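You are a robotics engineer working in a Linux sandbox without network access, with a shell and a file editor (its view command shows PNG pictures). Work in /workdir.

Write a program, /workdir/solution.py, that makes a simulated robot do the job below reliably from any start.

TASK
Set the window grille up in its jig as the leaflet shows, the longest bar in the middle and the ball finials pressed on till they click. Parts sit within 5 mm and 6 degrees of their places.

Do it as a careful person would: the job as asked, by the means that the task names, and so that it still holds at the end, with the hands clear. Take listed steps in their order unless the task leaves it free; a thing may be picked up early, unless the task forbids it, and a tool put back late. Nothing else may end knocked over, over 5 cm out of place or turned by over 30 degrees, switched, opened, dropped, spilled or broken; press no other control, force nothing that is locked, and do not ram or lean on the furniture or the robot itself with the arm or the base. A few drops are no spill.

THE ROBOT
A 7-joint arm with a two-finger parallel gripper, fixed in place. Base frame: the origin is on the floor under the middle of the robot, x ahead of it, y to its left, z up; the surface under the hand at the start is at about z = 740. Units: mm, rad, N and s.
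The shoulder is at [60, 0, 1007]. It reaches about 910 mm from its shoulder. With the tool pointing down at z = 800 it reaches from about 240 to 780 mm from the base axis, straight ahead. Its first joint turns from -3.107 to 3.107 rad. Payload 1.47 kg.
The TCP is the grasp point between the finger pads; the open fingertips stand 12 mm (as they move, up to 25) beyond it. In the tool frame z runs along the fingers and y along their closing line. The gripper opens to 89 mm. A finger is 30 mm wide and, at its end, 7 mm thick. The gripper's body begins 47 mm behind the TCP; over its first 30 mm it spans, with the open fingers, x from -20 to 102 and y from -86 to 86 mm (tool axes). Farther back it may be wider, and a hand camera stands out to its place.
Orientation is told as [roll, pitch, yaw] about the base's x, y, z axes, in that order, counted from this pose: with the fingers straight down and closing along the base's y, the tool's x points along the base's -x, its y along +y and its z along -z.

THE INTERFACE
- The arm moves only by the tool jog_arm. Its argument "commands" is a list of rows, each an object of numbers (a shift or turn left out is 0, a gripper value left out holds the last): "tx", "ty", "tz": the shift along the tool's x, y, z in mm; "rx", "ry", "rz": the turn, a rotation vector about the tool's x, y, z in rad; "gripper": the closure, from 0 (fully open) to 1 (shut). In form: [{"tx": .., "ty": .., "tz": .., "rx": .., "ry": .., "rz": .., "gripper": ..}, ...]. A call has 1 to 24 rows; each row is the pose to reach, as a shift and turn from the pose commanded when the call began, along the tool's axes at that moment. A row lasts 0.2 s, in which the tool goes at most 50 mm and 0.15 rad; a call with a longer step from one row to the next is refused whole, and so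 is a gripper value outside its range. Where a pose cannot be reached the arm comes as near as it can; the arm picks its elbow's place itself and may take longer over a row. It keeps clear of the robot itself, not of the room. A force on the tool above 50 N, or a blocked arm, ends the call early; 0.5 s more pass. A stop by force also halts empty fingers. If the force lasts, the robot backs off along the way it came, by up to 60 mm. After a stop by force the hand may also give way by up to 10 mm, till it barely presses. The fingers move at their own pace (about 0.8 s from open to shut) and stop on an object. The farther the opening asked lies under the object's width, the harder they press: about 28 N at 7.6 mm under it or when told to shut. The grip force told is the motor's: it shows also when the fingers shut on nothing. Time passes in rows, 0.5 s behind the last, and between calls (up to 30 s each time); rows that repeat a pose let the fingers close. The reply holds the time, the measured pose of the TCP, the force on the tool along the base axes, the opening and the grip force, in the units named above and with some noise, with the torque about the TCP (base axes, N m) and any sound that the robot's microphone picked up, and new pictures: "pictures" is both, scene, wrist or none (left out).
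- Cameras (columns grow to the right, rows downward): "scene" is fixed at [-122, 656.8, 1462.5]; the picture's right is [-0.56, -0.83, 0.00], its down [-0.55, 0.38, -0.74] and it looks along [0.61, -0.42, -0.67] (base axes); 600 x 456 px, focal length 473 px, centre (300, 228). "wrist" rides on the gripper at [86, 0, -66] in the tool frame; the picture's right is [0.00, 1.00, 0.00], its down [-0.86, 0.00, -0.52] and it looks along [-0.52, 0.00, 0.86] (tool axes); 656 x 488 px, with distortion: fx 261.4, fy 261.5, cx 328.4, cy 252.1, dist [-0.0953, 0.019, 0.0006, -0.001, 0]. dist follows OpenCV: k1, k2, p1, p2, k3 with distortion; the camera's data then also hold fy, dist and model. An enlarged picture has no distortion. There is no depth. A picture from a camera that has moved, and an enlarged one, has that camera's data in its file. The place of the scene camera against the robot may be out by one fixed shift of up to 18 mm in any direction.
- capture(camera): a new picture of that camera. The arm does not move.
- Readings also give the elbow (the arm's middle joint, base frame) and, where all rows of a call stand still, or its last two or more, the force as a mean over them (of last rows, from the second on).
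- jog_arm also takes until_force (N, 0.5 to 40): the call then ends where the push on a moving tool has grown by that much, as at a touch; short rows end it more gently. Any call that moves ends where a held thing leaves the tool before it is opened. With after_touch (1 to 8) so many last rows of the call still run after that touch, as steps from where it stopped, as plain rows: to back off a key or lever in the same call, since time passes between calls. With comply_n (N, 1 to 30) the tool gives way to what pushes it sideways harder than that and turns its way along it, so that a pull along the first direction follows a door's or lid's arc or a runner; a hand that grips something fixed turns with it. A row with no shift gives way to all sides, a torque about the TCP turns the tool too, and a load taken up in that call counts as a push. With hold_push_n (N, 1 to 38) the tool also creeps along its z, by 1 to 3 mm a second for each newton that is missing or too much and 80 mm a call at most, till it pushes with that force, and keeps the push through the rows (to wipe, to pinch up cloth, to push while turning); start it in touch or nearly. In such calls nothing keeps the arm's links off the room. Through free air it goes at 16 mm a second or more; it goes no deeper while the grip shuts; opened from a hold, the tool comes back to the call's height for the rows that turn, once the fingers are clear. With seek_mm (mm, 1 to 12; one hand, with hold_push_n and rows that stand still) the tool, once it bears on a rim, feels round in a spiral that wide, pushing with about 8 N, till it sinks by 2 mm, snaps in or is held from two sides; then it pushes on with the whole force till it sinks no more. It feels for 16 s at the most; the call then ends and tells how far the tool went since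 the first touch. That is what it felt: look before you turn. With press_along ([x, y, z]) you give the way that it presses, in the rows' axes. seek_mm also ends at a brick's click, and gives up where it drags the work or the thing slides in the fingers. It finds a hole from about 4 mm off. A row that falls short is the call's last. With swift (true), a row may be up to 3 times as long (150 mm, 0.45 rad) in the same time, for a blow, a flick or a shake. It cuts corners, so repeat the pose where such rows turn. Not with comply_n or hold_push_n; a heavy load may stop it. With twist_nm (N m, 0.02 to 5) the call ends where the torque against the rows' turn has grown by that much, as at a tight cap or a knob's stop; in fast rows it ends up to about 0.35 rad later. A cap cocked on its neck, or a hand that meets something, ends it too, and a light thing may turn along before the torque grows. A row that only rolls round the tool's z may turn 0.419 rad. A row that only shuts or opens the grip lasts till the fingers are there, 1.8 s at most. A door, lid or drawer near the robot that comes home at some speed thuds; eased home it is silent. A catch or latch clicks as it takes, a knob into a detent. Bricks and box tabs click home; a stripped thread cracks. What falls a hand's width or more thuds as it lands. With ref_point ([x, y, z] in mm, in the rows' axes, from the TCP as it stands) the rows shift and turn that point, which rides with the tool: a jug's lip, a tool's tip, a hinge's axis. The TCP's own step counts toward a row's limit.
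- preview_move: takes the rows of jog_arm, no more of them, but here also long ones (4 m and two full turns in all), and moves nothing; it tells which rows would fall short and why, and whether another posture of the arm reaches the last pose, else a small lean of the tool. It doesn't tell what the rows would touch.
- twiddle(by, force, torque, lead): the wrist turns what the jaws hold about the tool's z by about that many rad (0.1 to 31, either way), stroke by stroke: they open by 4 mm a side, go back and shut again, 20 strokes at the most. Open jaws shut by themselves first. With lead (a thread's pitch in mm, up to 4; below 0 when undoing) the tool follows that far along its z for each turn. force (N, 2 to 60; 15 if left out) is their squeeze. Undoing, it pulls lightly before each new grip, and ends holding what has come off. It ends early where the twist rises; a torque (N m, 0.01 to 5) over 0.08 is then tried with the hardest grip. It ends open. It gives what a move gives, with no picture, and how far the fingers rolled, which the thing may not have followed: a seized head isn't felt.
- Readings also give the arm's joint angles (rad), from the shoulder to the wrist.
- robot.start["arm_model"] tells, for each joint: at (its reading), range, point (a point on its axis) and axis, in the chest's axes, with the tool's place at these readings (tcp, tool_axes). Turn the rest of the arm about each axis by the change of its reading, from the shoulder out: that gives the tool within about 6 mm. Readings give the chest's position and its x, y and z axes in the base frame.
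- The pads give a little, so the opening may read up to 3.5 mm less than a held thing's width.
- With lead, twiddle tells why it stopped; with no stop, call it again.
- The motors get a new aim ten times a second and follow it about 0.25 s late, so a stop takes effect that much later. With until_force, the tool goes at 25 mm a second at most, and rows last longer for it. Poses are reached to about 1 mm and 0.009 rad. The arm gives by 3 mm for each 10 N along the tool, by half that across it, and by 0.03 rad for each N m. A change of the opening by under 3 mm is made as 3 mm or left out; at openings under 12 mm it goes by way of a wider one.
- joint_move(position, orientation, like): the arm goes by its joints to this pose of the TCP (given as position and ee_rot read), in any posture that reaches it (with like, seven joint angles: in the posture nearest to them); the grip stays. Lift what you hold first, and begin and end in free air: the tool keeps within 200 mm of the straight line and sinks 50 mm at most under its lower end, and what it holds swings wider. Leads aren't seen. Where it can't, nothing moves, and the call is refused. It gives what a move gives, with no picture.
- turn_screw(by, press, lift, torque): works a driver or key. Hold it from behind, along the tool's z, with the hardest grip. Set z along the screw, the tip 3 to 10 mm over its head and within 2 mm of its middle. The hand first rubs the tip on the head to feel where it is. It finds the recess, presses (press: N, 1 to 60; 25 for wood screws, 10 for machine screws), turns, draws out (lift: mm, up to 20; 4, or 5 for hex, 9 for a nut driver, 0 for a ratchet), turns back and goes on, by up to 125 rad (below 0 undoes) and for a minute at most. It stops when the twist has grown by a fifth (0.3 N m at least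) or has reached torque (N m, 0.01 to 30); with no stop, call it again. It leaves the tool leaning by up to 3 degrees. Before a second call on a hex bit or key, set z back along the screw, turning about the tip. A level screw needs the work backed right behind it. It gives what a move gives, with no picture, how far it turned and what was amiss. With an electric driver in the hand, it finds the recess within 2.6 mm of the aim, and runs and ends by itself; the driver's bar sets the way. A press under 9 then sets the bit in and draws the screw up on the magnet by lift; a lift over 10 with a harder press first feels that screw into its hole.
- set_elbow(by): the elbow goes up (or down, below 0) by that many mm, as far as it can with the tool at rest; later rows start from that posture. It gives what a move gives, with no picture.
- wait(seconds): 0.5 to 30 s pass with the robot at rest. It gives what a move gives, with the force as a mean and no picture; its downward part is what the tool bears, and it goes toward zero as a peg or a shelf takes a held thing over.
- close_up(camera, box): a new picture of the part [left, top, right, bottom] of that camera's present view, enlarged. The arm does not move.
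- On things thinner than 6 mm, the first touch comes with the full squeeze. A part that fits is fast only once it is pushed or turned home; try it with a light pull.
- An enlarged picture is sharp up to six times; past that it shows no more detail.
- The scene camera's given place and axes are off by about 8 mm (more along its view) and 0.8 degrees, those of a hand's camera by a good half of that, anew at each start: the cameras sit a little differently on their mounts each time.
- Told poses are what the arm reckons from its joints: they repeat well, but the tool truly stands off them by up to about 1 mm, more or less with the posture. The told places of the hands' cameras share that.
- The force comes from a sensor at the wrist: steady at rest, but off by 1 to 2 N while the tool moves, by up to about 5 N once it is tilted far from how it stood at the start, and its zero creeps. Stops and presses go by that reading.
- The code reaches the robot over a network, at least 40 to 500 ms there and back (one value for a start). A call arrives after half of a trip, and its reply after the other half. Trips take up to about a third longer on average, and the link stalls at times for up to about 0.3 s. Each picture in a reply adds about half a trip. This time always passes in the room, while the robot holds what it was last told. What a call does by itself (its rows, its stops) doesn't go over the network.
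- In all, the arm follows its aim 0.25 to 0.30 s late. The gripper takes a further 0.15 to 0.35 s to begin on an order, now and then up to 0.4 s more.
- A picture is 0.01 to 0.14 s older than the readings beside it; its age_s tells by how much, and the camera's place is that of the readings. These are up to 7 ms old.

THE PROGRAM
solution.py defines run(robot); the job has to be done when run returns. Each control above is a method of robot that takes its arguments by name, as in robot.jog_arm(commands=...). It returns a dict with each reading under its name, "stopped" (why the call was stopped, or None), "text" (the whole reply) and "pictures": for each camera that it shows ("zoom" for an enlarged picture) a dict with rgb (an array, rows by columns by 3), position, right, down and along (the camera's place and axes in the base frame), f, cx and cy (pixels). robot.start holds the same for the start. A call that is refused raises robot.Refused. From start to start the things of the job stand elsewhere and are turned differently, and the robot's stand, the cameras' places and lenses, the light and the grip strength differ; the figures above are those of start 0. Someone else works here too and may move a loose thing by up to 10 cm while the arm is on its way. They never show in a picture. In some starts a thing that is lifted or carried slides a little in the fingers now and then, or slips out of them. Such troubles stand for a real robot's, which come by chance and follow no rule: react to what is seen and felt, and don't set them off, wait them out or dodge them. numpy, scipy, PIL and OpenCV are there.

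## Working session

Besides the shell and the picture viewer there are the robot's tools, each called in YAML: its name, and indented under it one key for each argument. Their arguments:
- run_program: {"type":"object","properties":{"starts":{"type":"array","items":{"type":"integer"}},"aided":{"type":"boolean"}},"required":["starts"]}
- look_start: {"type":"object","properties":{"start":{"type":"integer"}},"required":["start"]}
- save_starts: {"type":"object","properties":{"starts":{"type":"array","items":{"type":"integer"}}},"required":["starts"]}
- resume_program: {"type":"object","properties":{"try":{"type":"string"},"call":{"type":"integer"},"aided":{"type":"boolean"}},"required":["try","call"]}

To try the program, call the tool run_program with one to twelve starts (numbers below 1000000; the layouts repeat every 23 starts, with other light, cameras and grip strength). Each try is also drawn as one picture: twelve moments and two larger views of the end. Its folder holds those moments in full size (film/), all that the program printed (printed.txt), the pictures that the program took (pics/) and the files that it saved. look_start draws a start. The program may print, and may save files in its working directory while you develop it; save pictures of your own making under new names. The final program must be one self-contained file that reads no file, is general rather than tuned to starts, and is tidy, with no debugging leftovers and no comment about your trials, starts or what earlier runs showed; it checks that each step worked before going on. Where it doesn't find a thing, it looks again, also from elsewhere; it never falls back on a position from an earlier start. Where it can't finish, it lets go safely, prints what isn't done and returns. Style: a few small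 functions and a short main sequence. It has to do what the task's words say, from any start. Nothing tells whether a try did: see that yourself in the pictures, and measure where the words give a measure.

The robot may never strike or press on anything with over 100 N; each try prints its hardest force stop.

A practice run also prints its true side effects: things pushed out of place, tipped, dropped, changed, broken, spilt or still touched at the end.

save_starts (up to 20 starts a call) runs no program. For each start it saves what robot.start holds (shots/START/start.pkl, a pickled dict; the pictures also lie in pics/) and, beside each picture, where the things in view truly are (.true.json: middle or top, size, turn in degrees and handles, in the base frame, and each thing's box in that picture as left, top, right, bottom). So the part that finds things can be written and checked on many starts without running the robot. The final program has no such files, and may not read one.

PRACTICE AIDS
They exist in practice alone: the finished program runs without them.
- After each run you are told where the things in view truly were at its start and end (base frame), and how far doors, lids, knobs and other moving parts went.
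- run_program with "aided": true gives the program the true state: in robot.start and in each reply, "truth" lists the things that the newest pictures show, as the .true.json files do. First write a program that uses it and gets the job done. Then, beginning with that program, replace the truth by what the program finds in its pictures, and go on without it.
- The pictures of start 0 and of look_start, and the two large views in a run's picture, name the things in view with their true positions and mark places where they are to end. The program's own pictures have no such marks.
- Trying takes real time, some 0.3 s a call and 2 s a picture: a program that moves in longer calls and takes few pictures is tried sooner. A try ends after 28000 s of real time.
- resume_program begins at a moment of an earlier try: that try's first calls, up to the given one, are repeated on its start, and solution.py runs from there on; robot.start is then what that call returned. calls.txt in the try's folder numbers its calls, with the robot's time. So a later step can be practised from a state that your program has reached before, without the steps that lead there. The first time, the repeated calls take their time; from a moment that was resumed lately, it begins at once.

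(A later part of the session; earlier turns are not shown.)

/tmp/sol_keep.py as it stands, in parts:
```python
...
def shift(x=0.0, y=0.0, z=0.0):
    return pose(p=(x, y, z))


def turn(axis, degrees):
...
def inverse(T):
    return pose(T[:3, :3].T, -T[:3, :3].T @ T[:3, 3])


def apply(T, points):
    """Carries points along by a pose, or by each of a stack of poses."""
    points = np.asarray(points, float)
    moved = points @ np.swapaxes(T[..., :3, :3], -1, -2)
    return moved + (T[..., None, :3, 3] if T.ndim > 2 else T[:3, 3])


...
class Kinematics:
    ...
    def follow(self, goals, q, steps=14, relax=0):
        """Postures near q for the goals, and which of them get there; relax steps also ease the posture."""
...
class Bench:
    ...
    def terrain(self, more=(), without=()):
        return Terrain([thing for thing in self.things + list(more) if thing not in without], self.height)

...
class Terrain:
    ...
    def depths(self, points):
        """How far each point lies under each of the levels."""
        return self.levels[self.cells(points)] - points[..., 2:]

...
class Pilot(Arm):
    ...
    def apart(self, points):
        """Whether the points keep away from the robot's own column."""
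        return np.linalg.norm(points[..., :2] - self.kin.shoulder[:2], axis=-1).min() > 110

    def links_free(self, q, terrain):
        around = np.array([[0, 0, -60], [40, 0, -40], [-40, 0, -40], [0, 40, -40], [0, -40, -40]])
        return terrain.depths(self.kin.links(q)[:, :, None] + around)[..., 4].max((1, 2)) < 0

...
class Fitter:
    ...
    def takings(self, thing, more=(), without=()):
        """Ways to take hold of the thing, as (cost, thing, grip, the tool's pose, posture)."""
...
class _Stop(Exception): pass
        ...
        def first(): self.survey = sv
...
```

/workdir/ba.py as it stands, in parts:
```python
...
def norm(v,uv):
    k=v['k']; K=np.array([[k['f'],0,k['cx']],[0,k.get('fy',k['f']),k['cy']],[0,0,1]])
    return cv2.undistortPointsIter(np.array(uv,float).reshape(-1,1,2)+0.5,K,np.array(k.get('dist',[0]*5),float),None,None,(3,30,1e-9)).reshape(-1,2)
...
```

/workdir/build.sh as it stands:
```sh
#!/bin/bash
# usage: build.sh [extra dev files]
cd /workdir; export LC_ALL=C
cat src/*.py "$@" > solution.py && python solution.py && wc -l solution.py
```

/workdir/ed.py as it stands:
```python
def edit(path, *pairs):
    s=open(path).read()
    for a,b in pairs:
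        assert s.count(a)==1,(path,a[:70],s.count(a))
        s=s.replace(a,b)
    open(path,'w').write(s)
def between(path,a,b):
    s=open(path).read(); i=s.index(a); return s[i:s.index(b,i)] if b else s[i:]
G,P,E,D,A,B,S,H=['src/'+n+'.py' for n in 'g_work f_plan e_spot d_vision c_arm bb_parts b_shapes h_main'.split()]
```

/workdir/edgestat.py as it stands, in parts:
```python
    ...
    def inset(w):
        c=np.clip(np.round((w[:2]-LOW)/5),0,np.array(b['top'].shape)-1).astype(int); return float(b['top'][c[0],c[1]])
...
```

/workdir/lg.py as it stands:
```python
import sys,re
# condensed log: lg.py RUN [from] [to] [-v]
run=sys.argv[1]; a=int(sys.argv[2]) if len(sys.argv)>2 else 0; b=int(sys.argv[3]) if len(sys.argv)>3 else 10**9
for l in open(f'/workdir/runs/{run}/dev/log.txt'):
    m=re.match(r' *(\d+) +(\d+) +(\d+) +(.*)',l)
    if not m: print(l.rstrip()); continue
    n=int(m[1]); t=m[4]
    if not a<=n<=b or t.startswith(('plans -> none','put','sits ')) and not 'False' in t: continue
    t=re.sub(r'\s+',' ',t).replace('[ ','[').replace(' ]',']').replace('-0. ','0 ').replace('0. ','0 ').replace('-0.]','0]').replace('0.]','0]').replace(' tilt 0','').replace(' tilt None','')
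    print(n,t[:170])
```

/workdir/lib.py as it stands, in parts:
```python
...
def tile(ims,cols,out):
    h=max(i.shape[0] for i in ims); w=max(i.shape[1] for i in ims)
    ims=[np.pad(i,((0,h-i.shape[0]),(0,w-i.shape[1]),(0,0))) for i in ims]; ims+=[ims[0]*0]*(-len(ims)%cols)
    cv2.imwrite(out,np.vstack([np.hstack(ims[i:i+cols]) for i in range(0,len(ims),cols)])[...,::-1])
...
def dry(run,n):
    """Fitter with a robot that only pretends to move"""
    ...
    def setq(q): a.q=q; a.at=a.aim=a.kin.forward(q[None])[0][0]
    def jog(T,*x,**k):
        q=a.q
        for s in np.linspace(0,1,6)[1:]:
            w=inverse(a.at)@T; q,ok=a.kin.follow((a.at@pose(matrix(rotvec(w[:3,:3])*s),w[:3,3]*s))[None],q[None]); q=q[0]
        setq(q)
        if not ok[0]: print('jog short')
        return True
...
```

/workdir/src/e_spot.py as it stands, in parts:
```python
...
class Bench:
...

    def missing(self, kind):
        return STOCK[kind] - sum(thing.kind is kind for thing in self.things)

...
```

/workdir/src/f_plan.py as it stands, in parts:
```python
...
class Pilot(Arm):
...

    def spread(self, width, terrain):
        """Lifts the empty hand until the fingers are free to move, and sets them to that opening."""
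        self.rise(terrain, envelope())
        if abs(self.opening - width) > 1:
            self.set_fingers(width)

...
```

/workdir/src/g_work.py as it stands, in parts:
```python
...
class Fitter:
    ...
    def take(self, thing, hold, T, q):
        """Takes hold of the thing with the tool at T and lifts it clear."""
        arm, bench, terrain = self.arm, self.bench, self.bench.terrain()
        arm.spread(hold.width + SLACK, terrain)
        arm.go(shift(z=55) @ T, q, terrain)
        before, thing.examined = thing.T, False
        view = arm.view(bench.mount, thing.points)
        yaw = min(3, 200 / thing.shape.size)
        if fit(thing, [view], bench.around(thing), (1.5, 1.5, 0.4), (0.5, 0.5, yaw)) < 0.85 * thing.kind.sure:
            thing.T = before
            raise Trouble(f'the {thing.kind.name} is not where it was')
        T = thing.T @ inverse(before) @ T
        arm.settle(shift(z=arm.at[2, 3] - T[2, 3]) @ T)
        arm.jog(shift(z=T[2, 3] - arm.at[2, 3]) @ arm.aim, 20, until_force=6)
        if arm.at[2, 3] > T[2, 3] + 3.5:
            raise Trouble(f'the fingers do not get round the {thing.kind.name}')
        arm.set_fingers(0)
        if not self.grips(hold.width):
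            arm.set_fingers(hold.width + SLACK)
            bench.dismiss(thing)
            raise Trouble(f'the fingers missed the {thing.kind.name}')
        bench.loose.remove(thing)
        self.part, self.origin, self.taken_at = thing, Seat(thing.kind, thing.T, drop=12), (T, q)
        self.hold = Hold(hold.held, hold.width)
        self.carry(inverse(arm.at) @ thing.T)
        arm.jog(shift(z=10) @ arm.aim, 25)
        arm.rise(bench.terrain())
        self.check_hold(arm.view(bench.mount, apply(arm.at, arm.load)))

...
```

```bash
cd /workdir && cp -r src src_041 && cat > e1.py <<'EOF'
from ed import *
edit(E,('''    def missing(self, kind):''','''    def ways_in(self, place):
        """Rising ways from a place near the bench's edge toward its middle, best first."""
        ways = np.array([apply(turn('z', yaw), [far, 0, far / 4]) for far in (30, 60, 90) for yaw in range(0, 360, 15)])
        gains = self.inset(place + ways).clip(0, 130) - self.inset(place) - np.linalg.norm(ways, axis=1) / 3
        return ways[np.argsort(-gains)[:np.sum(gains > 10)]]

    def missing(self, kind):'''))
edit(P,('''    def spread(self, width, terrain):''','''    def sidestep(self, ways, terrain):
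        """Shifts the tool by the first of these ways that is free, if any is."""
        for way in ways:
            poses = np.array([shift(*step) @ self.aim for step in np.linspace(way / 12, way, 12)])
            points = apply(poses, self.points)
            if terrain.depths(points)[..., 2].max() < 0 and self.apart(points):
                postures, reached = self.kin.follow(poses, np.tile(self.q, (len(poses), 1)))
                if (reached & self.links_free(postures, terrain) & (np.abs(postures[:, 5]) > 0.15)).all():
                    return self.jog(poses[-1], 80)

    def spread(self, width, terrain):'''))
edit(G,('''        arm.jog(shift(z=10) @ arm.aim, 25)
''','''        arm.jog(shift(z=10) @ arm.aim, 25)
        arm.sidestep(bench.ways_in(thing.middle), bench.terrain())
'''),('''"""Takes hold of the thing with the tool at T and lifts it clear."""''','''"""Takes hold of the thing with the tool at T and lifts it clear, away from the bench's edge."""'''))
EOF
python e1.py && cat > t_side.py <<'EOF'
from lib import *
runs=sorted(glob.glob('runs/04[01]_start*'))+['runs/035_start%d'%k for k in (53,54,55,56,57,58,59)]
for r in runs:
    r=r[5:]; S=sorted(int(p[-8:-4]) for p in glob.glob(f'runs/{r}/dev/s[0-9]*.pkl'))
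    f=dry(r,S[6]); b=f.bench; a=f.arm; out=[]
    for t in list(b.loose):
        i0=b.inset(t.middle)
        if i0<100:
            W=sorted(f.takings(t),key=lambda w:w[0])
            if not W: out.append(f'{t.kind.name} {i0:.0f} none'); continue
            _,_,g,T,q=W[0]; a.setq(q); a.opening=g.width; a.load=apply(inverse(a.at)@t.T,t.shape.sample)
            a.jog(shift(z=10)@a.aim); p0=a.at[:3,3]; t0=time.time(); a.sidestep(b.ways_in(t.middle),b.terrain(without=[t]))
            out.append(f'{t.kind.name} {i0:.0f}->{b.inset(t.middle+a.at[:3,3]-p0):.0f}')
    print(r,*out,sep=' | ')
EOF
OMP_NUM_THREADS=1 python t_side.py
```

```text
040_start60 | finial 60->120 | sleeve 60->105
040_start61 | finial 70->125 | ring 90->90 | sleeve 80->125
040_start62 | finial 85->145 | finial 70->130 | finial 35->125 | ring 45->135 | rail 65->125
040_start63 | finial 40->130 | finial 75->130
040_start64 | finial 70->130 | finial 55->130 | ring 50->130 | sleeve 65->125
040_start65 | finial 49->130 | finial 60->133 | ring 53->130
040_start66 | finial 70->126 | finial 74->130 | ring 42->119 | ring 70->130
040_start69 | finial 70->126 | finial 63->147 | finial 67->95 | ring 53->130
041_start67 | finial 70->130 | finial 50->140 | ring 55->130 | ring 90->90
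041_start68 | finial 49->133 | finial 49->140 | finial 74->154 | sleeve 49->140 | sleeve 53->133 | ring 98->133
041_start70 | finial 88->88 | finial 74->126 | finial 39->130 | sleeve 56->133
041_start71 | finial 85->130 | finial 75->135 | finial 85->135 | finial 40->130 | ring 45->95 | sleeve 55->130
041_start72 | finial 39->130 | finial 46->109 | ring 46->133 | ring 84->133 | sleeve 63->123
041_start73 | finial 95->95 | finial 55->130 | finial 40->120 | ring 70->130
041_start74 | finial 53->140 | sleeve 95->95
041_start75 | finial 75->130 | finial 30->120 | ring 75->105
035_start53 | finial 39->116 | ring 81->133 | sleeve 70->130 | sleeve 81->130
035_start54 | finial 35->123 | finial 98->130 | finial 70->126 | sleeve 35->126
035_start55 | finial 35->125 | finial 90->120 | ring 65->125 | sleeve 55->135
035_start56 | finial 55->135 | finial 90->90 | ring 40->125 | sleeve 80->130
035_start57 | finial 77->133 | finial 81->123 | ring 46->130 | ring 70->130 | sleeve 39->130
035_start58 | finial 49->133 | finial 53->140 | ring 49->130 | sleeve 42->130
035_start59 | finial 95->95 | finial 85->135 | ring 75->135 | sleeve 45->105 | sleeve 70->130
```

```bash
cd /workdir && awk 'length>120' src/*.py; cat dev.cfg; ./build.sh hooks.py; rm -rf runs/*/pics; df -h . | tail -1
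```

```text
dict(survey=25, recover=25)
2006 solution.py
/dev/vda        252G  6.2G   75G   8% /
```

run_program:
  starts: [76,77,78,79,80,81,82,98]

```text
start 76: the program ran to its end; ended at 2651 s after 1571 calls; force stops 0; side effects: none; picture: runs/042_start76/film.png
truly, at the start (base frame, mm): punched rail middle [658.0, 120.0, 766.0], turned -45.0 degrees; punched rail middle [705.0, 166.0, 766.0], turned -48.0 degrees; punched rail middle [739.0, 207.0, 766.0], turned -45.0 degrees; short square bar middle [336.0, 590.0, 844.0], turned -45.0 degrees; medium square bar middle [235.0, 692.0, 857.0], turned -45.0 degrees; long square bar middle [201.0, 726.0, 869.0], turned -45.0 degrees; medium square bar middle [269.0, 658.0, 857.0], turned -45.0 degrees; short square bar middle [303.0, 624.0, 844.0], turned -45.0 degrees; knuckled sleeve middle [144.0, 392.0, 770.0], turned 93.0 degrees; knuckled sleeve middle [192.0, 510.0, 770.0], turned -121.0 degrees; knuckled sleeve middle [308.0, 238.0, 770.0], turned -120.0 degrees; scroll ring middle [24.0, 526.0, 763.0], turned -30.0 degrees; scroll ring middle [71.0, 684.0, 763.0], turned 6.0 degrees; scroll ring middle [276.0, 502.0, 763.0], turned -147.0 degrees; scroll ring middle [375.0, 206.0, 763.0], turned 57.0 degrees; ball finial middle [231.0, 260.0, 750.0], turned -107.0 degrees
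truly, at the end (base frame, mm): punched rail middle [431.0, 361.0, 788.0], turned -45.0 degrees; punched rail middle [431.0, 361.0, 856.0], turned 135.0 degrees; punched rail middle [431.0, 362.0, 910.0], turned -45.0 degrees; short square bar middle [513.0, 279.0, 845.0], turned -135.0 degrees; medium square bar middle [390.0, 402.0, 857.0], turned 45.0 degrees; long square bar middle [431.0, 361.0, 870.0], turned -45.0 degrees; medium square bar middle [472.0, 320.0, 857.0], turned 45.0 degrees; short square bar middle [349.0, 443.0, 845.0], turned -135.0 degrees; knuckled sleeve middle [431.0, 361.0, 822.0], turned 175.0 degrees; knuckled sleeve middle [514.0, 279.0, 822.0], turned 128.0 degrees; knuckled sleeve middle [350.0, 443.0, 822.0], turned -81.0 degrees; scroll ring middle [492.0, 301.0, 883.0], turned 135.0 degrees; scroll ring middle [412.0, 382.0, 883.0], turned 135.0 degrees; scroll ring middle [369.0, 424.0, 883.0], turned -44.0 degrees; scroll ring middle [450.0, 341.0, 883.0], turned -45.0 degrees; ball finial middle [390.0, 403.0, 966.0], turned 136.0 degrees
Trying again: a move was cut short.
Trying again: a move was cut short.

start 77: the program ran to its end; ended at 2735 s after 1505 calls; force stops 0; side effects: none; picture: runs/042_start77/film.png
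truly, at the start (base frame, mm): punched rail middle [658.0, 120.0, 766.0], turned -45.0 degrees; punched rail middle [703.0, 165.0, 766.0], turned -45.0 degrees; punched rail middle [737.0, 200.0, 766.0], turned -46.0 degrees; short square bar middle [337.0, 590.0, 844.0], turned -45.0 degrees; medium square bar middle [235.0, 692.0, 857.0], turned -45.0 degrees; long square bar middle [201.0, 725.0, 869.0], turned -45.0 degrees; medium square bar middle [269.0, 658.0, 857.0], turned -45.0 degrees; short square bar middle [303.0, 624.0, 844.0], turned -45.0 degrees; knuckled sleeve middle [131.0, 658.0, 770.0], turned -122.0 degrees; knuckled sleeve middle [142.0, 731.0, 770.0], turned -117.0 degrees; knuckled sleeve middle [40.0, 451.0, 770.0], turned 89.0 degrees; scroll ring middle [290.0, 542.0, 763.0], turned -130.0 degrees; scroll ring middle [286.0, 477.0, 763.0], turned -124.0 degrees; scroll ring middle [203.0, 566.0, 763.0], turned 48.0 degrees; scroll ring middle [379.0, 675.0, 763.0], turned 37.0 degrees; ball finial middle [648.0, 377.0, 750.0], turned -152.0 degrees
truly, at the end (base frame, mm): punched rail middle [432.0, 360.0, 788.0], turned -45.0 degrees; punched rail middle [431.0, 360.0, 856.0], turned -45.0 degrees; punched rail middle [431.0, 361.0, 910.0], turned 135.0 degrees; short square bar middle [513.0, 279.0, 844.0], turned -135.0 degrees; medium square bar middle [390.0, 401.0, 857.0], turned 45.0 degrees; long square bar middle [432.0, 361.0, 870.0], turned -45.0 degrees; medium square bar middle [472.0, 320.0, 857.0], turned 45.0 degrees; short square bar middle [349.0, 443.0, 845.0], turned -135.0 degrees; knuckled sleeve middle [432.0, 361.0, 822.0], turned -68.0 degrees; knuckled sleeve middle [349.0, 442.0, 822.0], turned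 146.0 degrees; knuckled sleeve middle [514.0, 279.0, 822.0], turned -16.0 degrees; scroll ring middle [411.0, 380.0, 883.0], turned -45.0 degrees; scroll ring middle [369.0, 423.0, 883.0], turned -45.0 degrees; scroll ring middle [493.0, 300.0, 883.0], turned -45.0 degrees; scroll ring middle [452.0, 341.0, 883.0], turned -45.0 degrees; ball finial middle [349.0, 443.0, 941.0], turned 165.0 degrees
Trying again: the rail has slipped out.
Trying again: the finial has slipped out.

start 78: the program ran to its end; ended at 2123 s after 1236 calls; force stops 0; side effects: none; picture: runs/042_start78/film.png
truly, at the start (base frame, mm): punched rail middle [500.0, -330.0, 766.0], turned -90.0 degrees; punched rail middle [565.0, -330.0, 766.0], turned -91.0 degrees; punched rail middle [610.0, -330.0, 766.0], turned -90.0 degrees; short square bar middle [605.0, 229.0, 844.0], turned -90.0 degrees; medium square bar middle [605.0, 373.0, 857.0], turned -90.0 degrees; long square bar middle [605.0, 421.0, 869.0], turned -90.0 degrees; medium square bar middle [605.0, 325.0, 857.0], turned -90.0 degrees; short square bar middle [605.0, 277.0, 844.0], turned -90.0 degrees; knuckled sleeve middle [591.0, 484.0, 770.0], turned -173.0 degrees; knuckled sleeve middle [312.0, 261.0, 770.0], turned 63.0 degrees; knuckled sleeve middle [568.0, 353.0, 770.0], turned 41.0 degrees; scroll ring middle [497.0, 247.0, 763.0], turned -29.0 degrees; scroll ring middle [441.0, 69.0, 763.0], turned 123.0 degrees; scroll ring middle [322.0, 45.0, 763.0], turned 101.0 degrees; scroll ring middle [697.0, 139.0, 763.0], turned -22.0 degrees; ball finial middle [396.0, -120.0, 750.0], turned -87.0 degrees
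truly, at the end (base frame, mm): punched rail middle [510.0, 0.0, 788.0], turned 90.0 degrees; punched rail middle [510.0, 0.0, 856.0], turned 90.0 degrees; punched rail middle [510.0, 1.0, 910.0], turned -90.0 degrees; short square bar middle [510.0, -116.0, 844.0], turned -180.0 degrees; medium square bar middle [510.0, 58.0, 857.0], turned -179.0 degrees; long square bar middle [510.0, 0.0, 870.0], turned 0.0 degrees; medium square bar middle [510.0, -58.0, 857.0], turned -180.0 degrees; short square bar middle [510.0, 116.0, 845.0], turned 180.0 degrees; knuckled sleeve middle [510.0, -1.0, 822.0], turned 135.0 degrees; knuckled sleeve middle [509.0, -116.0, 822.0], turned -62.0 degrees; knuckled sleeve middle [510.0, 116.0, 822.0], turned -79.0 degrees; scroll ring middle [510.0, -30.0, 883.0], turned -90.0 degrees; scroll ring middle [511.0, 28.0, 883.0], turned 90.0 degrees; scroll ring middle [511.0, 88.0, 883.0], turned -90.0 degrees; scroll ring middle [511.0, -86.0, 883.0], turned -90.0 degrees; ball finial middle [510.0, -58.0, 966.0], turned -59.0 degrees

start 79: the program ran to its end; ended at 2629 s after 1627 calls; force stops 0; side effects: none; picture: runs/042_start79/film.png
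truly, at the start (base frame, mm): punched rail middle [500.0, -480.0, 766.0], turned -90.0 degrees; punched rail middle [560.0, -481.0, 766.0], turned -92.0 degrees; punched rail middle [610.0, -480.0, 766.0], turned -90.0 degrees; short square bar middle [605.0, 79.0, 844.0], turned -90.0 degrees; medium square bar middle [605.0, 223.0, 857.0], turned -90.0 degrees; long square bar middle [605.0, 271.0, 869.0], turned -90.0 degrees; medium square bar middle [605.0, 175.0, 857.0], turned -90.0 degrees; short square bar middle [605.0, 127.0, 844.0], turned -90.0 degrees; knuckled sleeve middle [747.0, -76.0, 770.0], turned 68.0 degrees; knuckled sleeve middle [609.0, -8.0, 770.0], turned 64.0 degrees; knuckled sleeve middle [332.0, 229.0, 770.0], turned 144.0 degrees; scroll ring middle [475.0, 337.0, 763.0], turned -162.0 degrees; scroll ring middle [402.0, 194.0, 775.0], turned 19.0 degrees; scroll ring middle [356.0, -187.0, 763.0], turned 24.0 degrees; scroll ring middle [293.0, 166.0, 763.0], turned 78.0 degrees; ball finial middle [420.0, -294.0, 750.0], turned -79.0 degrees
truly, at the end (base frame, mm): punched rail middle [510.0, -151.0, 788.0], turned -90.0 degrees; punched rail middle [510.0, -150.0, 856.0], turned -90.0 degrees; punched rail middle [511.0, -151.0, 910.0], turned -90.0 degrees; short square bar middle [510.0, -266.0, 844.0], turned -180.0 degrees; medium square bar middle [510.0, -92.0, 857.0], turned -180.0 degrees; long square bar middle [510.0, -150.0, 870.0], turned -90.0 degrees; medium square bar middle [510.0, -208.0, 857.0], turned -180.0 degrees; short square bar middle [510.0, -34.0, 844.0], turned 0.0 degrees; knuckled sleeve middle [510.0, -151.0, 822.0], turned 162.0 degrees; knuckled sleeve middle [510.0, -35.0, 822.0], turned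 74.0 degrees; knuckled sleeve middle [510.0, -267.0, 822.0], turned 25.0 degrees; scroll ring middle [510.0, -237.0, 883.0], turned 90.0 degrees; scroll ring middle [511.0, -178.0, 883.0], turned -91.0 degrees; scroll ring middle [511.0, -120.0, 883.0], turned 90.0 degrees; scroll ring middle [510.0, -64.0, 883.0], turned 91.0 degrees; ball finial middle [510.0, -150.0, 991.0], turned -45.0 degrees
Trying again: the medium bar has slipped out.

start 80: the program ran to its end; ended at 2106 s after 1244 calls; force stops 0; side effects: none; picture: runs/042_start80/film.png
truly, at the start (base frame, mm): punched rail middle [728.0, 50.0, 766.0], turned -45.0 degrees; punched rail middle [756.0, 81.0, 766.0], turned -45.0 degrees; punched rail middle [798.0, 120.0, 766.0], turned -41.0 degrees; short square bar middle [407.0, 519.0, 844.0], turned -45.0 degrees; medium square bar middle [305.0, 621.0, 857.0], turned -45.0 degrees; long square bar middle [271.0, 655.0, 869.0], turned -45.0 degrees; medium square bar middle [339.0, 587.0, 857.0], turned -45.0 degrees; short square bar middle [373.0, 553.0, 844.0], turned -45.0 degrees; knuckled sleeve middle [101.0, 390.0, 770.0], turned 174.0 degrees; knuckled sleeve middle [613.0, 415.0, 770.0], turned -130.0 degrees; knuckled sleeve middle [542.0, 425.0, 770.0], turned 73.0 degrees; scroll ring middle [385.0, 646.0, 763.0], turned -76.0 degrees; scroll ring middle [250.0, 248.0, 763.0], turned -136.0 degrees; scroll ring middle [432.0, 182.0, 763.0], turned 136.0 degrees; scroll ring middle [216.0, 321.0, 763.0], turned -160.0 degrees; ball finial middle [555.0, 368.0, 750.0], turned -167.0 degrees
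truly, at the end (base frame, mm): punched rail middle [502.0, 289.0, 788.0], turned -45.0 degrees; punched rail middle [502.0, 290.0, 856.0], turned 135.0 degrees; punched rail middle [502.0, 291.0, 910.0], turned -45.0 degrees; short square bar middle [584.0, 208.0, 844.0], turned -134.0 degrees; medium square bar middle [461.0, 331.0, 857.0], turned -135.0 degrees; long square bar middle [502.0, 290.0, 869.0], turned -45.0 degrees; medium square bar middle [543.0, 249.0, 857.0], turned -135.0 degrees; short square bar middle [420.0, 372.0, 844.0], turned -135.0 degrees; knuckled sleeve middle [585.0, 208.0, 822.0], turned 47.0 degrees; knuckled sleeve middle [503.0, 291.0, 822.0], turned -28.0 degrees; knuckled sleeve middle [420.0, 372.0, 822.0], turned 44.0 degrees; scroll ring middle [481.0, 310.0, 883.0], turned -46.0 degrees; scroll ring middle [564.0, 230.0, 883.0], turned 135.0 degrees; scroll ring middle [440.0, 350.0, 883.0], turned -45.0 degrees; scroll ring middle [522.0, 271.0, 883.0], turned 135.0 degrees; ball finial middle [584.0, 208.0, 941.0], turned -45.0 degrees

start 81: the program ran to its end; ended at 2379 s after 1395 calls; force stops 0; side effects: none; picture: runs/042_start81/film.png
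truly, at the start (base frame, mm): punched rail middle [764.0, 14.0, 766.0], turned -45.0 degrees; punched rail middle [803.0, 53.0, 766.0], turned -45.0 degrees; punched rail middle [850.0, 98.0, 766.0], turned -48.0 degrees; short square bar middle [443.0, 484.0, 844.0], turned -45.0 degrees; medium square bar middle [341.0, 585.0, 857.0], turned -45.0 degrees; long square bar middle [307.0, 619.0, 869.0], turned -45.0 degrees; medium square bar middle [375.0, 552.0, 857.0], turned -45.0 degrees; short square bar middle [409.0, 518.0, 844.0], turned -45.0 degrees; knuckled sleeve middle [298.0, 419.0, 770.0], turned -1.0 degrees; knuckled sleeve middle [238.0, 581.0, 770.0], turned 109.0 degrees; knuckled sleeve middle [103.0, 389.0, 770.0], turned -35.0 degrees; scroll ring middle [502.0, 392.0, 748.0], turned 88.0 degrees; scroll ring middle [386.0, 462.0, 763.0], turned 67.0 degrees; scroll ring middle [506.0, 175.0, 763.0], turned 160.0 degrees; scroll ring middle [212.0, 297.0, 763.0], turned -116.0 degrees; ball finial middle [412.0, 218.0, 750.0], turned -163.0 degrees
truly, at the end (base frame, mm): punched rail middle [537.0, 255.0, 788.0], turned -45.0 degrees; punched rail middle [538.0, 255.0, 856.0], turned -45.0 degrees; punched rail middle [538.0, 255.0, 910.0], turned -45.0 degrees; short square bar middle [619.0, 173.0, 844.0], turned -135.0 degrees; medium square bar middle [497.0, 296.0, 857.0], turned -135.0 degrees; long square bar middle [538.0, 254.0, 869.0], turned -45.0 degrees; medium square bar middle [578.0, 213.0, 857.0], turned -135.0 degrees; short square bar middle [456.0, 337.0, 845.0], turned -135.0 degrees; knuckled sleeve middle [537.0, 255.0, 822.0], turned 104.0 degrees; knuckled sleeve middle [456.0, 337.0, 822.0], turned 60.0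 degrees; knuckled sleeve middle [619.0, 173.0, 822.0], turned -176.0 degrees; scroll ring middle [559.0, 234.0, 883.0], turned -45.0 degrees; scroll ring middle [517.0, 276.0, 883.0], turned 135.0 degrees; scroll ring middle [477.0, 317.0, 883.0], turned -44.0 degrees; scroll ring middle [599.0, 192.0, 883.0], turned 135.0 degrees; ball finial middle [620.0, 172.0, 941.0], turned -45.0 degrees
Trying again: the fingers missed the rail.
Trying again: the rail could not be taken where it lay.
Trying again: the rail could not be taken where it lay.

start 82: the program ran to its end; ended at 3090 s after 1914 calls; force stops 0; side effects: none; picture: runs/042_start82/film.png
truly, at the start (base frame, mm): punched rail middle [500.0, -480.0, 766.0], turned -90.0 degrees; punched rail middle [544.0, -484.0, 766.0], turned -89.0 degrees; punched rail middle [601.0, -479.0, 766.0], turned -85.0 degrees; short square bar middle [605.0, 79.0, 844.0], turned -90.0 degrees; medium square bar middle [605.0, 223.0, 857.0], turned -90.0 degrees; long square bar middle [605.0, 271.0, 869.0], turned -90.0 degrees; medium square bar middle [605.0, 175.0, 857.0], turned -90.0 degrees; short square bar middle [605.0, 127.0, 844.0], turned -90.0 degrees; knuckled sleeve middle [323.0, 122.0, 770.0], turned -86.0 degrees; knuckled sleeve middle [302.0, -38.0, 770.0], turned -13.0 degrees; knuckled sleeve middle [564.0, 187.0, 770.0], turned -17.0 degrees; scroll ring middle [654.0, 291.0, 763.0], turned 142.0 degrees; scroll ring middle [549.0, 81.0, 763.0], turned -57.0 degrees; scroll ring middle [544.0, 316.0, 763.0], turned 49.0 degrees; scroll ring middle [328.0, 179.0, 763.0], turned 44.0 degrees; ball finial middle [416.0, -136.0, 750.0], turned -70.0 degrees
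truly, at the end (base frame, mm): punched rail middle [510.0, -150.0, 856.0], turned 90.0 degrees; punched rail middle [511.0, -151.0, 910.0], turned 90.0 degrees; punched rail middle [510.0, -150.0, 788.0], turned -90.0 degrees; short square bar middle [510.0, -266.0, 844.0], turned 180.0 degrees; medium square bar middle [510.0, -92.0, 857.0], turned 180.0 degrees; long square bar middle [510.0, -151.0, 870.0], turned -90.0 degrees; medium square bar middle [510.0, -209.0, 857.0], turned 180.0 degrees; short square bar middle [511.0, -34.0, 845.0], turned 0.0 degrees; knuckled sleeve middle [510.0, -150.0, 822.0], turned 0.0 degrees; knuckled sleeve middle [510.0, -267.0, 822.0], turned -74.0 degrees; knuckled sleeve middle [510.0, -34.0, 822.0], turned 33.0 degrees; scroll ring middle [512.0, -64.0, 883.0], turned -90.0 degrees; scroll ring middle [511.0, -122.0, 883.0], turned -91.0 degrees; scroll ring middle [510.0, -181.0, 883.0], turned -90.0 degrees; scroll ring middle [509.0, -238.0, 883.0], turned -90.0 degrees; ball finial middle [511.0, -92.0, 966.0], turned 60.0 degrees
Trying again: a move was cut short.
Trying again: the short bar has slipped out.
Trying again: a move was cut short.
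Trying again: a move was cut short.

start 98: the program ran to its end; ended at 4477 s after 2707 calls; force stops 0; side effects: none; picture: runs/042_start98/film.png
truly, at the start (base frame, mm): punched rail middle [440.0, -481.0, 766.0], turned -90.0 degrees; punched rail middle [505.0, -480.0, 766.0], turned -90.0 degrees; punched rail middle [558.0, -483.0, 766.0], turned -84.0 degrees; short square bar middle [555.0, 79.0, 844.0], turned -90.0 degrees; medium square bar middle [555.0, 223.0, 857.0], turned -90.0 degrees; long square bar middle [555.0, 271.0, 869.0], turned -90.0 degrees; medium square bar middle [555.0, 175.0, 857.0], turned -90.0 degrees; short square bar middle [555.0, 127.0, 844.0], turned -90.0 degrees; knuckled sleeve middle [627.0, -12.0, 770.0], turned 55.0 degrees; knuckled sleeve middle [367.0, -114.0, 770.0], turned 73.0 degrees; knuckled sleeve middle [566.0, -244.0, 770.0], turned 86.0 degrees; scroll ring middle [396.0, 101.0, 763.0], turned -179.0 degrees; scroll ring middle [282.0, -166.0, 763.0], turned 33.0 degrees; scroll ring middle [378.0, -52.0, 748.0], turned -98.0 degrees; scroll ring middle [308.0, -97.0, 763.0], turned -51.0 degrees; ball finial middle [387.0, -209.0, 750.0], turned -97.0 degrees
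truly, at the end (base frame, mm): punched rail middle [460.0, -150.0, 788.0], turned -90.0 degrees; punched rail middle [460.0, -151.0, 856.0], turned -90.0 degrees; punched rail middle [461.0, -151.0, 910.0], turned 90.0 degrees; short square bar middle [460.0, -266.0, 844.0], turned 179.0 degrees; medium square bar middle [460.0, -92.0, 857.0], turned 180.0 degrees; long square bar middle [460.0, -150.0, 869.0], turned -91.0 degrees; medium square bar middle [460.0, -208.0, 857.0], turned 180.0 degrees; short square bar middle [460.0, -34.0, 845.0], turned 0.0 degrees; knuckled sleeve middle [460.0, -150.0, 822.0], turned 0.0 degrees; knuckled sleeve middle [460.0, -34.0, 822.0], turned -135.0 degrees; knuckled sleeve middle [460.0, -266.0, 822.0], turned 14.0 degrees; scroll ring middle [460.0, -238.0, 883.0], turned 91.0 degrees; scroll ring middle [460.0, -122.0, 883.0], turned 90.0 degrees; scroll ring middle [460.0, -64.0, 883.0], turned -91.0 degrees; scroll ring middle [459.0, -180.0, 883.0], turned -90.0 degrees; ball finial middle [460.0, -209.0, 966.0], turned -68.0 degrees
Trying again: a move was cut short.
Trying again: no finial is to be found.
Trying again: no finial is to be found.
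Trying again: the finial could not be taken where it lay.
Trying again: the finial could not be taken where it lay.
```

```bash
cd /workdir; for d in runs/042_start*; do echo $d $(grep -c snap $d/dev/log.txt); done; python an.py 042 | sed 's/| [0-9]* r[ia][a-z]* hold#[^|]*//g' | cut -c1-1500
```

```text
runs/042_start76 5
runs/042_start77 5
runs/042_start78 5
runs/042_start79 5
runs/042_start80 5
runs/042_start81 5
runs/042_start82 5
runs/042_start98 5
## 042_start76
358 find_urgent -> [('finial', '[-163.1 -195.8 8.5]')] | 373 rail ~ jog_arm row 5: the held thing le z 841.4 F [0.5, 0.2, 0.2] op 0.0 | 373 TROUBLE in put a move was cut short | 450 survey | 508 find_urgent -> [('finial', '[-163. -195.8 9.]')] | 539 find_urgent -> [('finial', '[-163. -194.8 8.6]')] | 821 REFUSED joint_move it found no way there; nothing moved | 1157 finial ~ jog_arm row 12: the held thing l z 844.7 F [-0.5, 0.8, -0.1] op 0.0 | 1157 TROUBLE in put a move was cut short | 1185 survey | 1570 end 381 MB t=2651 cpu=346
## 042_start77
369 find_urgent -> [('finial', '[-147. -165.9 8.7]')] | 380 rail ~ jog_arm row 2: the held thing le z 837.6 F [0.7, 0.1, 0.5] op 0.0 | 382 TROUBLE in take the rail has slipped out | 460 survey | 518 find_urgent -> [('finial', '[-147. -165.9 8.7]')] | 550 find_urgent -> [('finial', '[-146.9 -165.8 8.4]')] | 648 short bar hold#60 m=55/57/75/74/76/75/70 d=[-1.6 0.4 10.9] r=[0. -0.2 -0.] op=10.0  | 754 long bar hold#81 m=64/69/70/70/68/59/59 d=[-3.2 0.5 1.8] r=[0.1 1. 0.] op=10.0  | 831 REFUSED joint_move it found no way there; nothing moved | 1167 finial ~ jog_arm row 2: the held thing le z 786.9 F [1.4, -0.6, 0.0] op 0.0 | 1170 TROUBLE in take the finial has slipped out | 1198 survey | 1408 REFUSED joint_move it found no way there; nothing moved | 1503 end 384 MB t=2735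 cpu=321
## 042_start78
900 ring hold#124 m=61/64/66/59/52/44/44 d=[2.2 0.3 -4.] r=[0.3 0. -0.3] op=16.0  | 1105 finial hold#164 m=57/57/58/58/50/48/47 d=[0.7 0.5 0.7] r=[4.5 -1. -8.3] op=22.1  | 1236 end 328 MB t=2122 cpu=238
## 042_start79
258 reject fit#18 tenon m=0.10 d=[-0.4 0. 0 | 258 survey | 321 reject fit#20 tenon m=0.10 d=[-0. -0.6  | 321 survey | 385 reject fit#22 tenon m=0.08 d=[0.4 -0. - | 407 reject fit#26 tenon m=0.10 d=[0.2 0.1 1 | 407 survey | 707 medium bar ~ jog_arm row 3: the held thing le z 1000.2 F [-0.1, -0.8, 0.6] op 0.0 | 709 TROUBLE in take the medium bar has slipped out | 778 survey | 927 long bar hold#86 m=63/68/66/70/79/79/64 d=[-1.1 0.2 12.4] r=[0.1 0.8 0.] op=10.0  | 1627 end 368 MB t=2629 cpu=274
## 042_start80
371 find_urgent -> [('finial', '[12.5 -91.7 11.3]')] | 403 find_urgent -> [('finial', '[12. -91.8 10.8]')] | 1244 end 313 MB t=2105 cpu=233
## 042_start81
358 find_urgent -> [('rail', '[-331.9 -110.2 25.3]')] | 390 find_urgent -> [('rail', '[-331.8 -110.1 24.6]'), ('ring', '[122.4 -72.4 5.4]')] | 434 find_urgent -> [('ring', '[122.4 -72.4 5.4]')] | 790 TROUBLE in take the fingers missed the rail | 793 survey | 1057 TROUBLE in blocker the rail cannot be taken hold of | 1094 TROUBLE in blocker the rail cannot be taken hold of | 1395 end 387 MB t=2378 cpu=285
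## 042_start82
78 reject fit#1 finial m=0.22 d=[0.2 -0. - | 128 survey | 187 reject fit#6 finial m=0.13 d=[-0. -0. 0 | 187 survey | 497 find_urgent -> [('finial', '[-90.7 -98.1 8.9]')] | 529 find_urgent -> [('finial', '[-90.1 -97.5 8.2]')] | 546 finial ~ jog_arm row 20: the held thing l z 835.8 F [-0.2, 0.4, -0.5] op 0.0 | 546 TROUBLE in put a move was cut short | 580 survey | 699 TROUBLE in take the short bar has slipped out | 795 survey | 913 medium bar ~ jog_arm row 14: the held thing l z 1001.1 F [-0.1, 0.8, -0.5] op 0.0 | 913 TROUBLE in put a move was cut short | 914 medium bar ~ wait None heard: thud z 1001.2 F [0.3, 0.6, -0.3] op 0.0 | 968 survey | 1706 REFUSED joint_move it found no way there; nothing moved | 1761 finial ~ jog_arm row 5: the held thing le z 906.4 F [0.1, 0.9, -0.1] op 0.0 | 1761 TROUBLE in put a move was cut short | 1765 survey | 1913 end 389 MB t=3090 cpu=363
## 042_start98
795 ring hold#113 m=66/79/78/76/58/58/53 d=[1.6 -0.2 -2.9] r=[-0.2 0. 0.2] op=16.0  | 1014 finial ~ jog_arm row 4: it sank and bears z 953.2 F [1.3, -2.0, 1.3] op 22.0 | 1192 finial ~ jog_arm row 4: it sank and bears z 980.5 F [-0.8, 1.1, -0.4] op 22.0 | 1226 finial ~ jog_arm row 10: the held thing l z 1036.6 F [0.3, -0.5, -0.5] op 0.0 | 1226 TROUBLE in put a move was cut short | 1227 finial ~ wait None heard: thud z 1036.5 F [0.3, -0.7, -0.5] op 0.0 | 1243 reject fit#190 finial m=0.19 d=[-0. 0.  | 1243 survey | 1312 reject fit#191 finial m=0.19 d=[-0.1 -0 | 1312 survey | 1384 reject fit#192 finial m=0.18 d=[0. -0.  | 1384 survey | 1456 reject fit#193 finial m=0.16 d=[0. 0. 0 | 1456 survey | 1520 reject fit#194 finial m=0.21 d=[0.1 -0. | 1520 survey | 1588 reject fit#195 finial m=0.19 d=[0. 0. 0 | 1588 survey | 1657 reject fit#196 finial m=0.15 d=[-0. -0. | 1672 reject fit#197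 finial m=0.15 d=[-0.1 0. | 1672 survey | 1729 survey | 1793 reject fit#198 finial m=0.13 d=[-0. 0.2 | 1793 survey | 1857 reject fit#199 finial m=0.19 d=[0. 0. 0 | 1857 survey | 1928 reject fit#200 finial m=0.17 d=[0.1 -0. | 1928 survey | 1997 reject fit#201 finial m=0.21 d=[-0.2 0. | 1997 survey | 2065 reject fit#202 finial m=0.17 d=[-0. -0. | 2080 reject fit#203 finial m=0.19 d=[-0.1 -0 | 2080 survey | 2152 reject fit#204 finial m=0.19 d=[0. -0.  | 2152 survey | 2217 reject fit#205 finial m=0.19 d=[-0. 0.  | 2217 survey | 2288 reject fit#206 finial m=0.22 d=[0.1 0.1 | 2288 survey | 2357 TROUBLE in bloc
```

```bash
cd /workdir && grep -n "best ->" runs/042_start98/dev/log.txt | tail -18 | cut -c1-120; python lg.py 042_start98 2340 2700 | cut -c1-170 | head -70; echo; python lg.py 042_start81 775 800 | cut -c1-170;  python lg.py 042_start81 1040 1135 | cut -c1-170
```

```text
592:1372   2428  279     best -> finial [ 303. -846.  759.]
600:1444   2536  289    best -> finial [ 303. -844.  760.]
607:1513   2638  299    best -> finial [ 709. -841.  760.]
614:1576   2735  310    best -> finial [ 304. -846.  761.]
621:1645   2838  320    best -> finial [ 287. -851.  763.]
637:1729   2969  335     best -> 
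639:1784   3046  339     best -> finial [ 716. -841.  760.]
647:1849   3142  348    best -> finial [ 707. -840.  762.]
654:1916   3239  358    best -> finial [ 302. -855.  751.]
661:1985   3339  367    best -> finial [ 655. -289.  765.]
668:2053   3444  376    best -> finial [ 303. -840.  762.]
684:2140   3581  391     best -> finial [ 311. -842.  763.]
691:2209   3682  400     best -> finial [ 683. -843.  761.]
699:2276   3779  408    best -> finial [ 306. -853.  751.]
706:2345   3879  416    best -> finial [ 656. -289.  767.]
728:2442   4036  431     best -> finial [ 640. -271.  778.]
734:2513   4140  439     best -> finial [ 647. -268.  756.]
756:2606   4291  453     best -> finial [ 641. -251.  753.]
2345 best -> finial [656. -289. 767.]
2345 examine finial [-139.3 -192.9 29.4]
2357 weigh moved [-1.2 5.7 -22.3] 103
2357 credit 0.62 up 0.12
2357 fit#207 finial m=0.58 d=[0 0 0] r=[0 0 0] 
2357 examine -> True
2357 blocker 
2357 TROUBLE in blocker the finial cannot be taken hold of
2357 drag [-133.6 -191.6 7.2]
2366 ~ jog_arm row 12: F changed by as z 786.8 F [-0.1, 0.0, 1.0] op 0.0
2366 rub [0 40 0] {'until_force': 20} [651.8 -278.5 786.8]
2367 rub -> [650.9 -238.4 773.3] F [0 -0.2 0.4]
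2367 drag -> [-87.7 -189.5 30.3] yaw 30[0 -0.2 0.4]
2367 recover 
2370 review 250
2370 examine finial [-93.6 -191.7 7.2]
2383 weigh moved [-0.2 -6.4 3.8] 29
2383 credit 0.18 up -0.02
2383 fit#208 finial m=0.16 d=[-0.1 0 0] r=[0 0 0] 
2383 examine -> False
2383 survey 
2442 best -> finial [640 -271. 778.]
2442 examine finial [-119.1 -176.8 40.2]
2454 credit 0.11 up 0.92
2454 fit#209 finial m=0.25 d=[-0.1 0 0] r=[0 0 0] 
2454 examine -> False
2454 survey 
2513 best -> finial [647. -268. 756.]
2513 examine finial [-117.3 -187.2 7.3]
2526 credit 0.68 up -0.84
2526 fit#210 finial m=0.61 d=[0 0 0] r=[0 0 0] 
2526 examine -> True
2526 find_urgent -> []
2526 blocker 
2526 TROUBLE in blocker the finial cannot be taken hold of
2526 drag [-118.4 -190.5 6.8]
2532 ~ jog_arm row 12: F changed by as z 798.9 F [0.2, 0.0, 0.4] op 0.0
2532 rub [-20 34.6 0] {'until_force': 20} [646.1 -262.5 798.9]
2533 rub -> [626.3 -228.7 765.7] F [0.2 -0.1 0.8]
2533 drag -> [-77.9 -164.9 22.8] yaw -90 tilt -0[0.2 -0.1 0.8]
2533 recover 
2536 review 250
2536 examine finial [-83.7 -170.6 6.9]
2549 weigh moved [2. -9. 0.9] 22
2549 credit 0.19 up -0.98
2549 fit#211 finial m=0.19 d=[0 0 0.1] r=[0 0 0] 
2549 examine -> False
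2549 survey 
2606 best -> finial [641. -251. 753.]
2606 examine finial [-100.9 -185. 10.2]
2618 credit 0.64 up 0.12
2618 fit#212 finial m=0.56 d=[0 0 0] r=[0 0 0] 
2618 examine -> True
2618 find_urgent -> []
2618 plans -> 1341 best 1.1 held [-5.7 0 19.2]
2618 plans -> 68 best 1.4 held [-4. 5.5 25.7]
2618 take finial [-92.3 -182.1 30.2] yaw -25 tilt -19
2626 fit#213 finial m=0.63 d=[0.2 0.5 0.2] r=[0 0.1 0.6] 
2634 hold#214 m=62/62/63/47/13/21/23 d=[0 1.5 -0.1] r=[0.2 0 0.2] op=34.0 
2634 take -> op 34.0 held [-4.4 6.5 25.8]
2638 trail 58 rows 14.2s off 0.3 op 34.0
2639 loaded swing 0.12 op 34.0
2643 hold#215 m=63/62/62/61/40/11/16 d=[-0.6 -1. -0.3] r=[2. -0.1 1.7] op=34.0 
2646 hold#216 m=64/63/63/63/31/29/26 d=[0.1 0 -0.1] r=[0 0 0.1] op=34.0 
2648 lower [544.2 138. 36.2] yaw 177 tilt -5
2649 lower -> True [544.4 137.9 36.] F [-0.4 -1.1 2.6]
2652 examine finial [551.7 145.3 11.8]
2666 credit 0.69 up 0.13
2666 fit#217 finial m=0.62 d=[0 0 0] r=[0 0 0] 
2666 examine -> True

779 fit#102 sleeve m=0.59 d=[0.5 -1.6 -0.4] r=[0 0.4 0] 
779 fit#103 sleeve m=0.57 d=[0.4 -2. -0.1] r=[0 0 0] 
779 install ==== rail [0.2 -0.4 115.1]
779 plans -> 161 best 15.0 held [-30 0 21.5]
779 take rail [561.8 8.9 24.4] yaw -76 tilt -0
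785 fit#104 rail m=0.63 d=[0.1 0.3 -0.1] r=[-0.2 0.1 0] 
790 TROUBLE in take the fingers missed the rail
790 recover 
793 review 250
793 survey 
1043 fit#138 ring m=0.73 d=[0.5 -0.6 0.6] r=[-0.1 0.1 0.7] 
1043 fit#139 ring m=0.71 d=[0.8 -0.1 0.2] r=[0 0 0.9] 
1043 install ==== rail [0.2 -0.4 169.1]
1047 fit#140 ring m=0.71 d=[-0.5 -1.9 0.6] r=[-0.2 0.2 0] 
1047 fit#141 ring m=0.67 d=[-0.2 -1.4 0.1] r=[0 0 0.3] 
1050 fit#142 ring m=0.69 d=[0.8 -1.8 0.5] r=[-0.1 0.1 -0.5] 
1050 fit#143 ring m=0.67 d=[1. -1.4 0.1] r=[0 0 -0.3] 
1053 fit#144 ring m=0.72 d=[-1. 0.3 0.9] r=[0 0 -0.4] 
1053 fit#145 ring m=0.70 d=[-0.5 1.1 0.2] r=[0 0 -0.1] 
1057 fit#146 ring m=0.71 d=[0.5 -0.3 0.7] r=[-0.1 0.1 0.7] 
1057 fit#147 ring m=0.69 d=[0.8 0.3 0.2] r=[0 0 0.9] 
1057 blocker 
1057 TROUBLE in blocker the rail cannot be taken hold of
1057 drag [535.9 -38.8 1.7]
1063 ~ jog_arm row 12: F changed by as z 773.5 F [0.4, 0.1, -2.4] op 0.0
1063 rub [-34.6 -20 0] {'until_force': 20} [177.3 646.9 773.5]
1064 rub -> [144.6 631.4 772.7] F [1.9 0.7 11.]
1064 drag -> [544.9 12. 30.8] yaw -45[1.9 0.7 11.]
1064 recover 
1067 review 250
1067 examine rail [546.3 -0.2 1.9]
1079 credit 0.53 up 0.99
1079 fit#148 rail m=0.52 d=[0 0 0] r=[0 0.1 0] 
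1079 examine -> True
1079 find_urgent -> []
1084 fit#149 ring m=0.69 d=[-0.7 -1.6 0.7] r=[-0.2 0.2 0] 
1084 fit#150 ring m=0.65 d=[-0.4 -1. 0.2] r=[0 0 0.4] 
1087 fit#151 ring m=0.69 d=[1.1 -2. 0.6] r=[-0.1 0.1 -0.5] 
1087 fit#152 ring m=0.67 d=[1.3 -1.5 0.1] r=[0 0 -0.3] 
1090 fit#153 ring m=0.72 d=[-0.9 0.7 1.] r=[0 0 -0.3] 
1090 fit#154 ring m=0.69 d=[-0.4 1.6 0.2] r=[0 0 -0.1] 
1094 fit#155 ring m=0.72 d=[0.5 -0.3 0.6] r=[-0.1 0.1 0.7] 
1094 fit#156 ring m=0.70 d=[0.7 0.1 0.2] r=[0 0 0.9] 
1094 blocker 
1094 TROUBLE in blocker the rail cannot be taken hold of
1094 drag [546.7 0 2.3]
1100 ~ jog_arm row 13: F changed by as z 772.5 F [1.1, -0.7, -1.5] op 0.0
1100 rub [34.6 -20 0] {'until_force': 20} [143.1 627.4 772.5]
1101 rub -> [173.3 612.7 772.7] F [-2.9 3.7 9.9]
1101 drag -> [511.4 4.9 30.9] yaw -45[-2.9 3.7 9.9]
1101 recover 
1104 review 250
1104 examine rail [508.1 -10.4 2.3]
1116 weigh moved [-7.9 1.1 -0.8] 7
1116 credit 0.54 up 1.00
1116 fit#157 rail m=0.53 d=[0 0 0] r=[0 0 0] 
1116 examine -> True
1116 find_urgent -> []
1121 fit#158 ring m=0.70 d=[-0.5 -1.8 0.9] r=[-0.2 0.2 0] 
1121 fit#159 ring m=0.65 d=[-0.1 -1. 0.2] r=[0 0 0.4] 
1124 fit#160 ring m=0.69 d=[1.1 -1.9 0.7] r=[-0.1 0.2 -0.7] 
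1124 fit#161 ring m=0.66 d=[1.4 -1.4 0.2] r=[0 0 -0.3] 
1127 fit#162 ring m=0.72 d=[-0.8 0.4 0.9] r=[0 0 -0.4] 
1127 fit#163 ring m=0.70 d=[-0.4 1.2 0.2] r=[0 0 -0.1] 
1131 fit#164 ring m=0.72 d=[0.6 -0.3 0.5] r=[-0.1 0.1 0.7] 
1131 fit#165 ring m=0.70 d=[0.8 0.1 0.2] r=[0 0 0.9] 
1131 plans -> 153 best 3.4 held [-29. 0 25.3]
1131 take rail [528.2 -33.5 25.7] yaw -65 tilt -5
```

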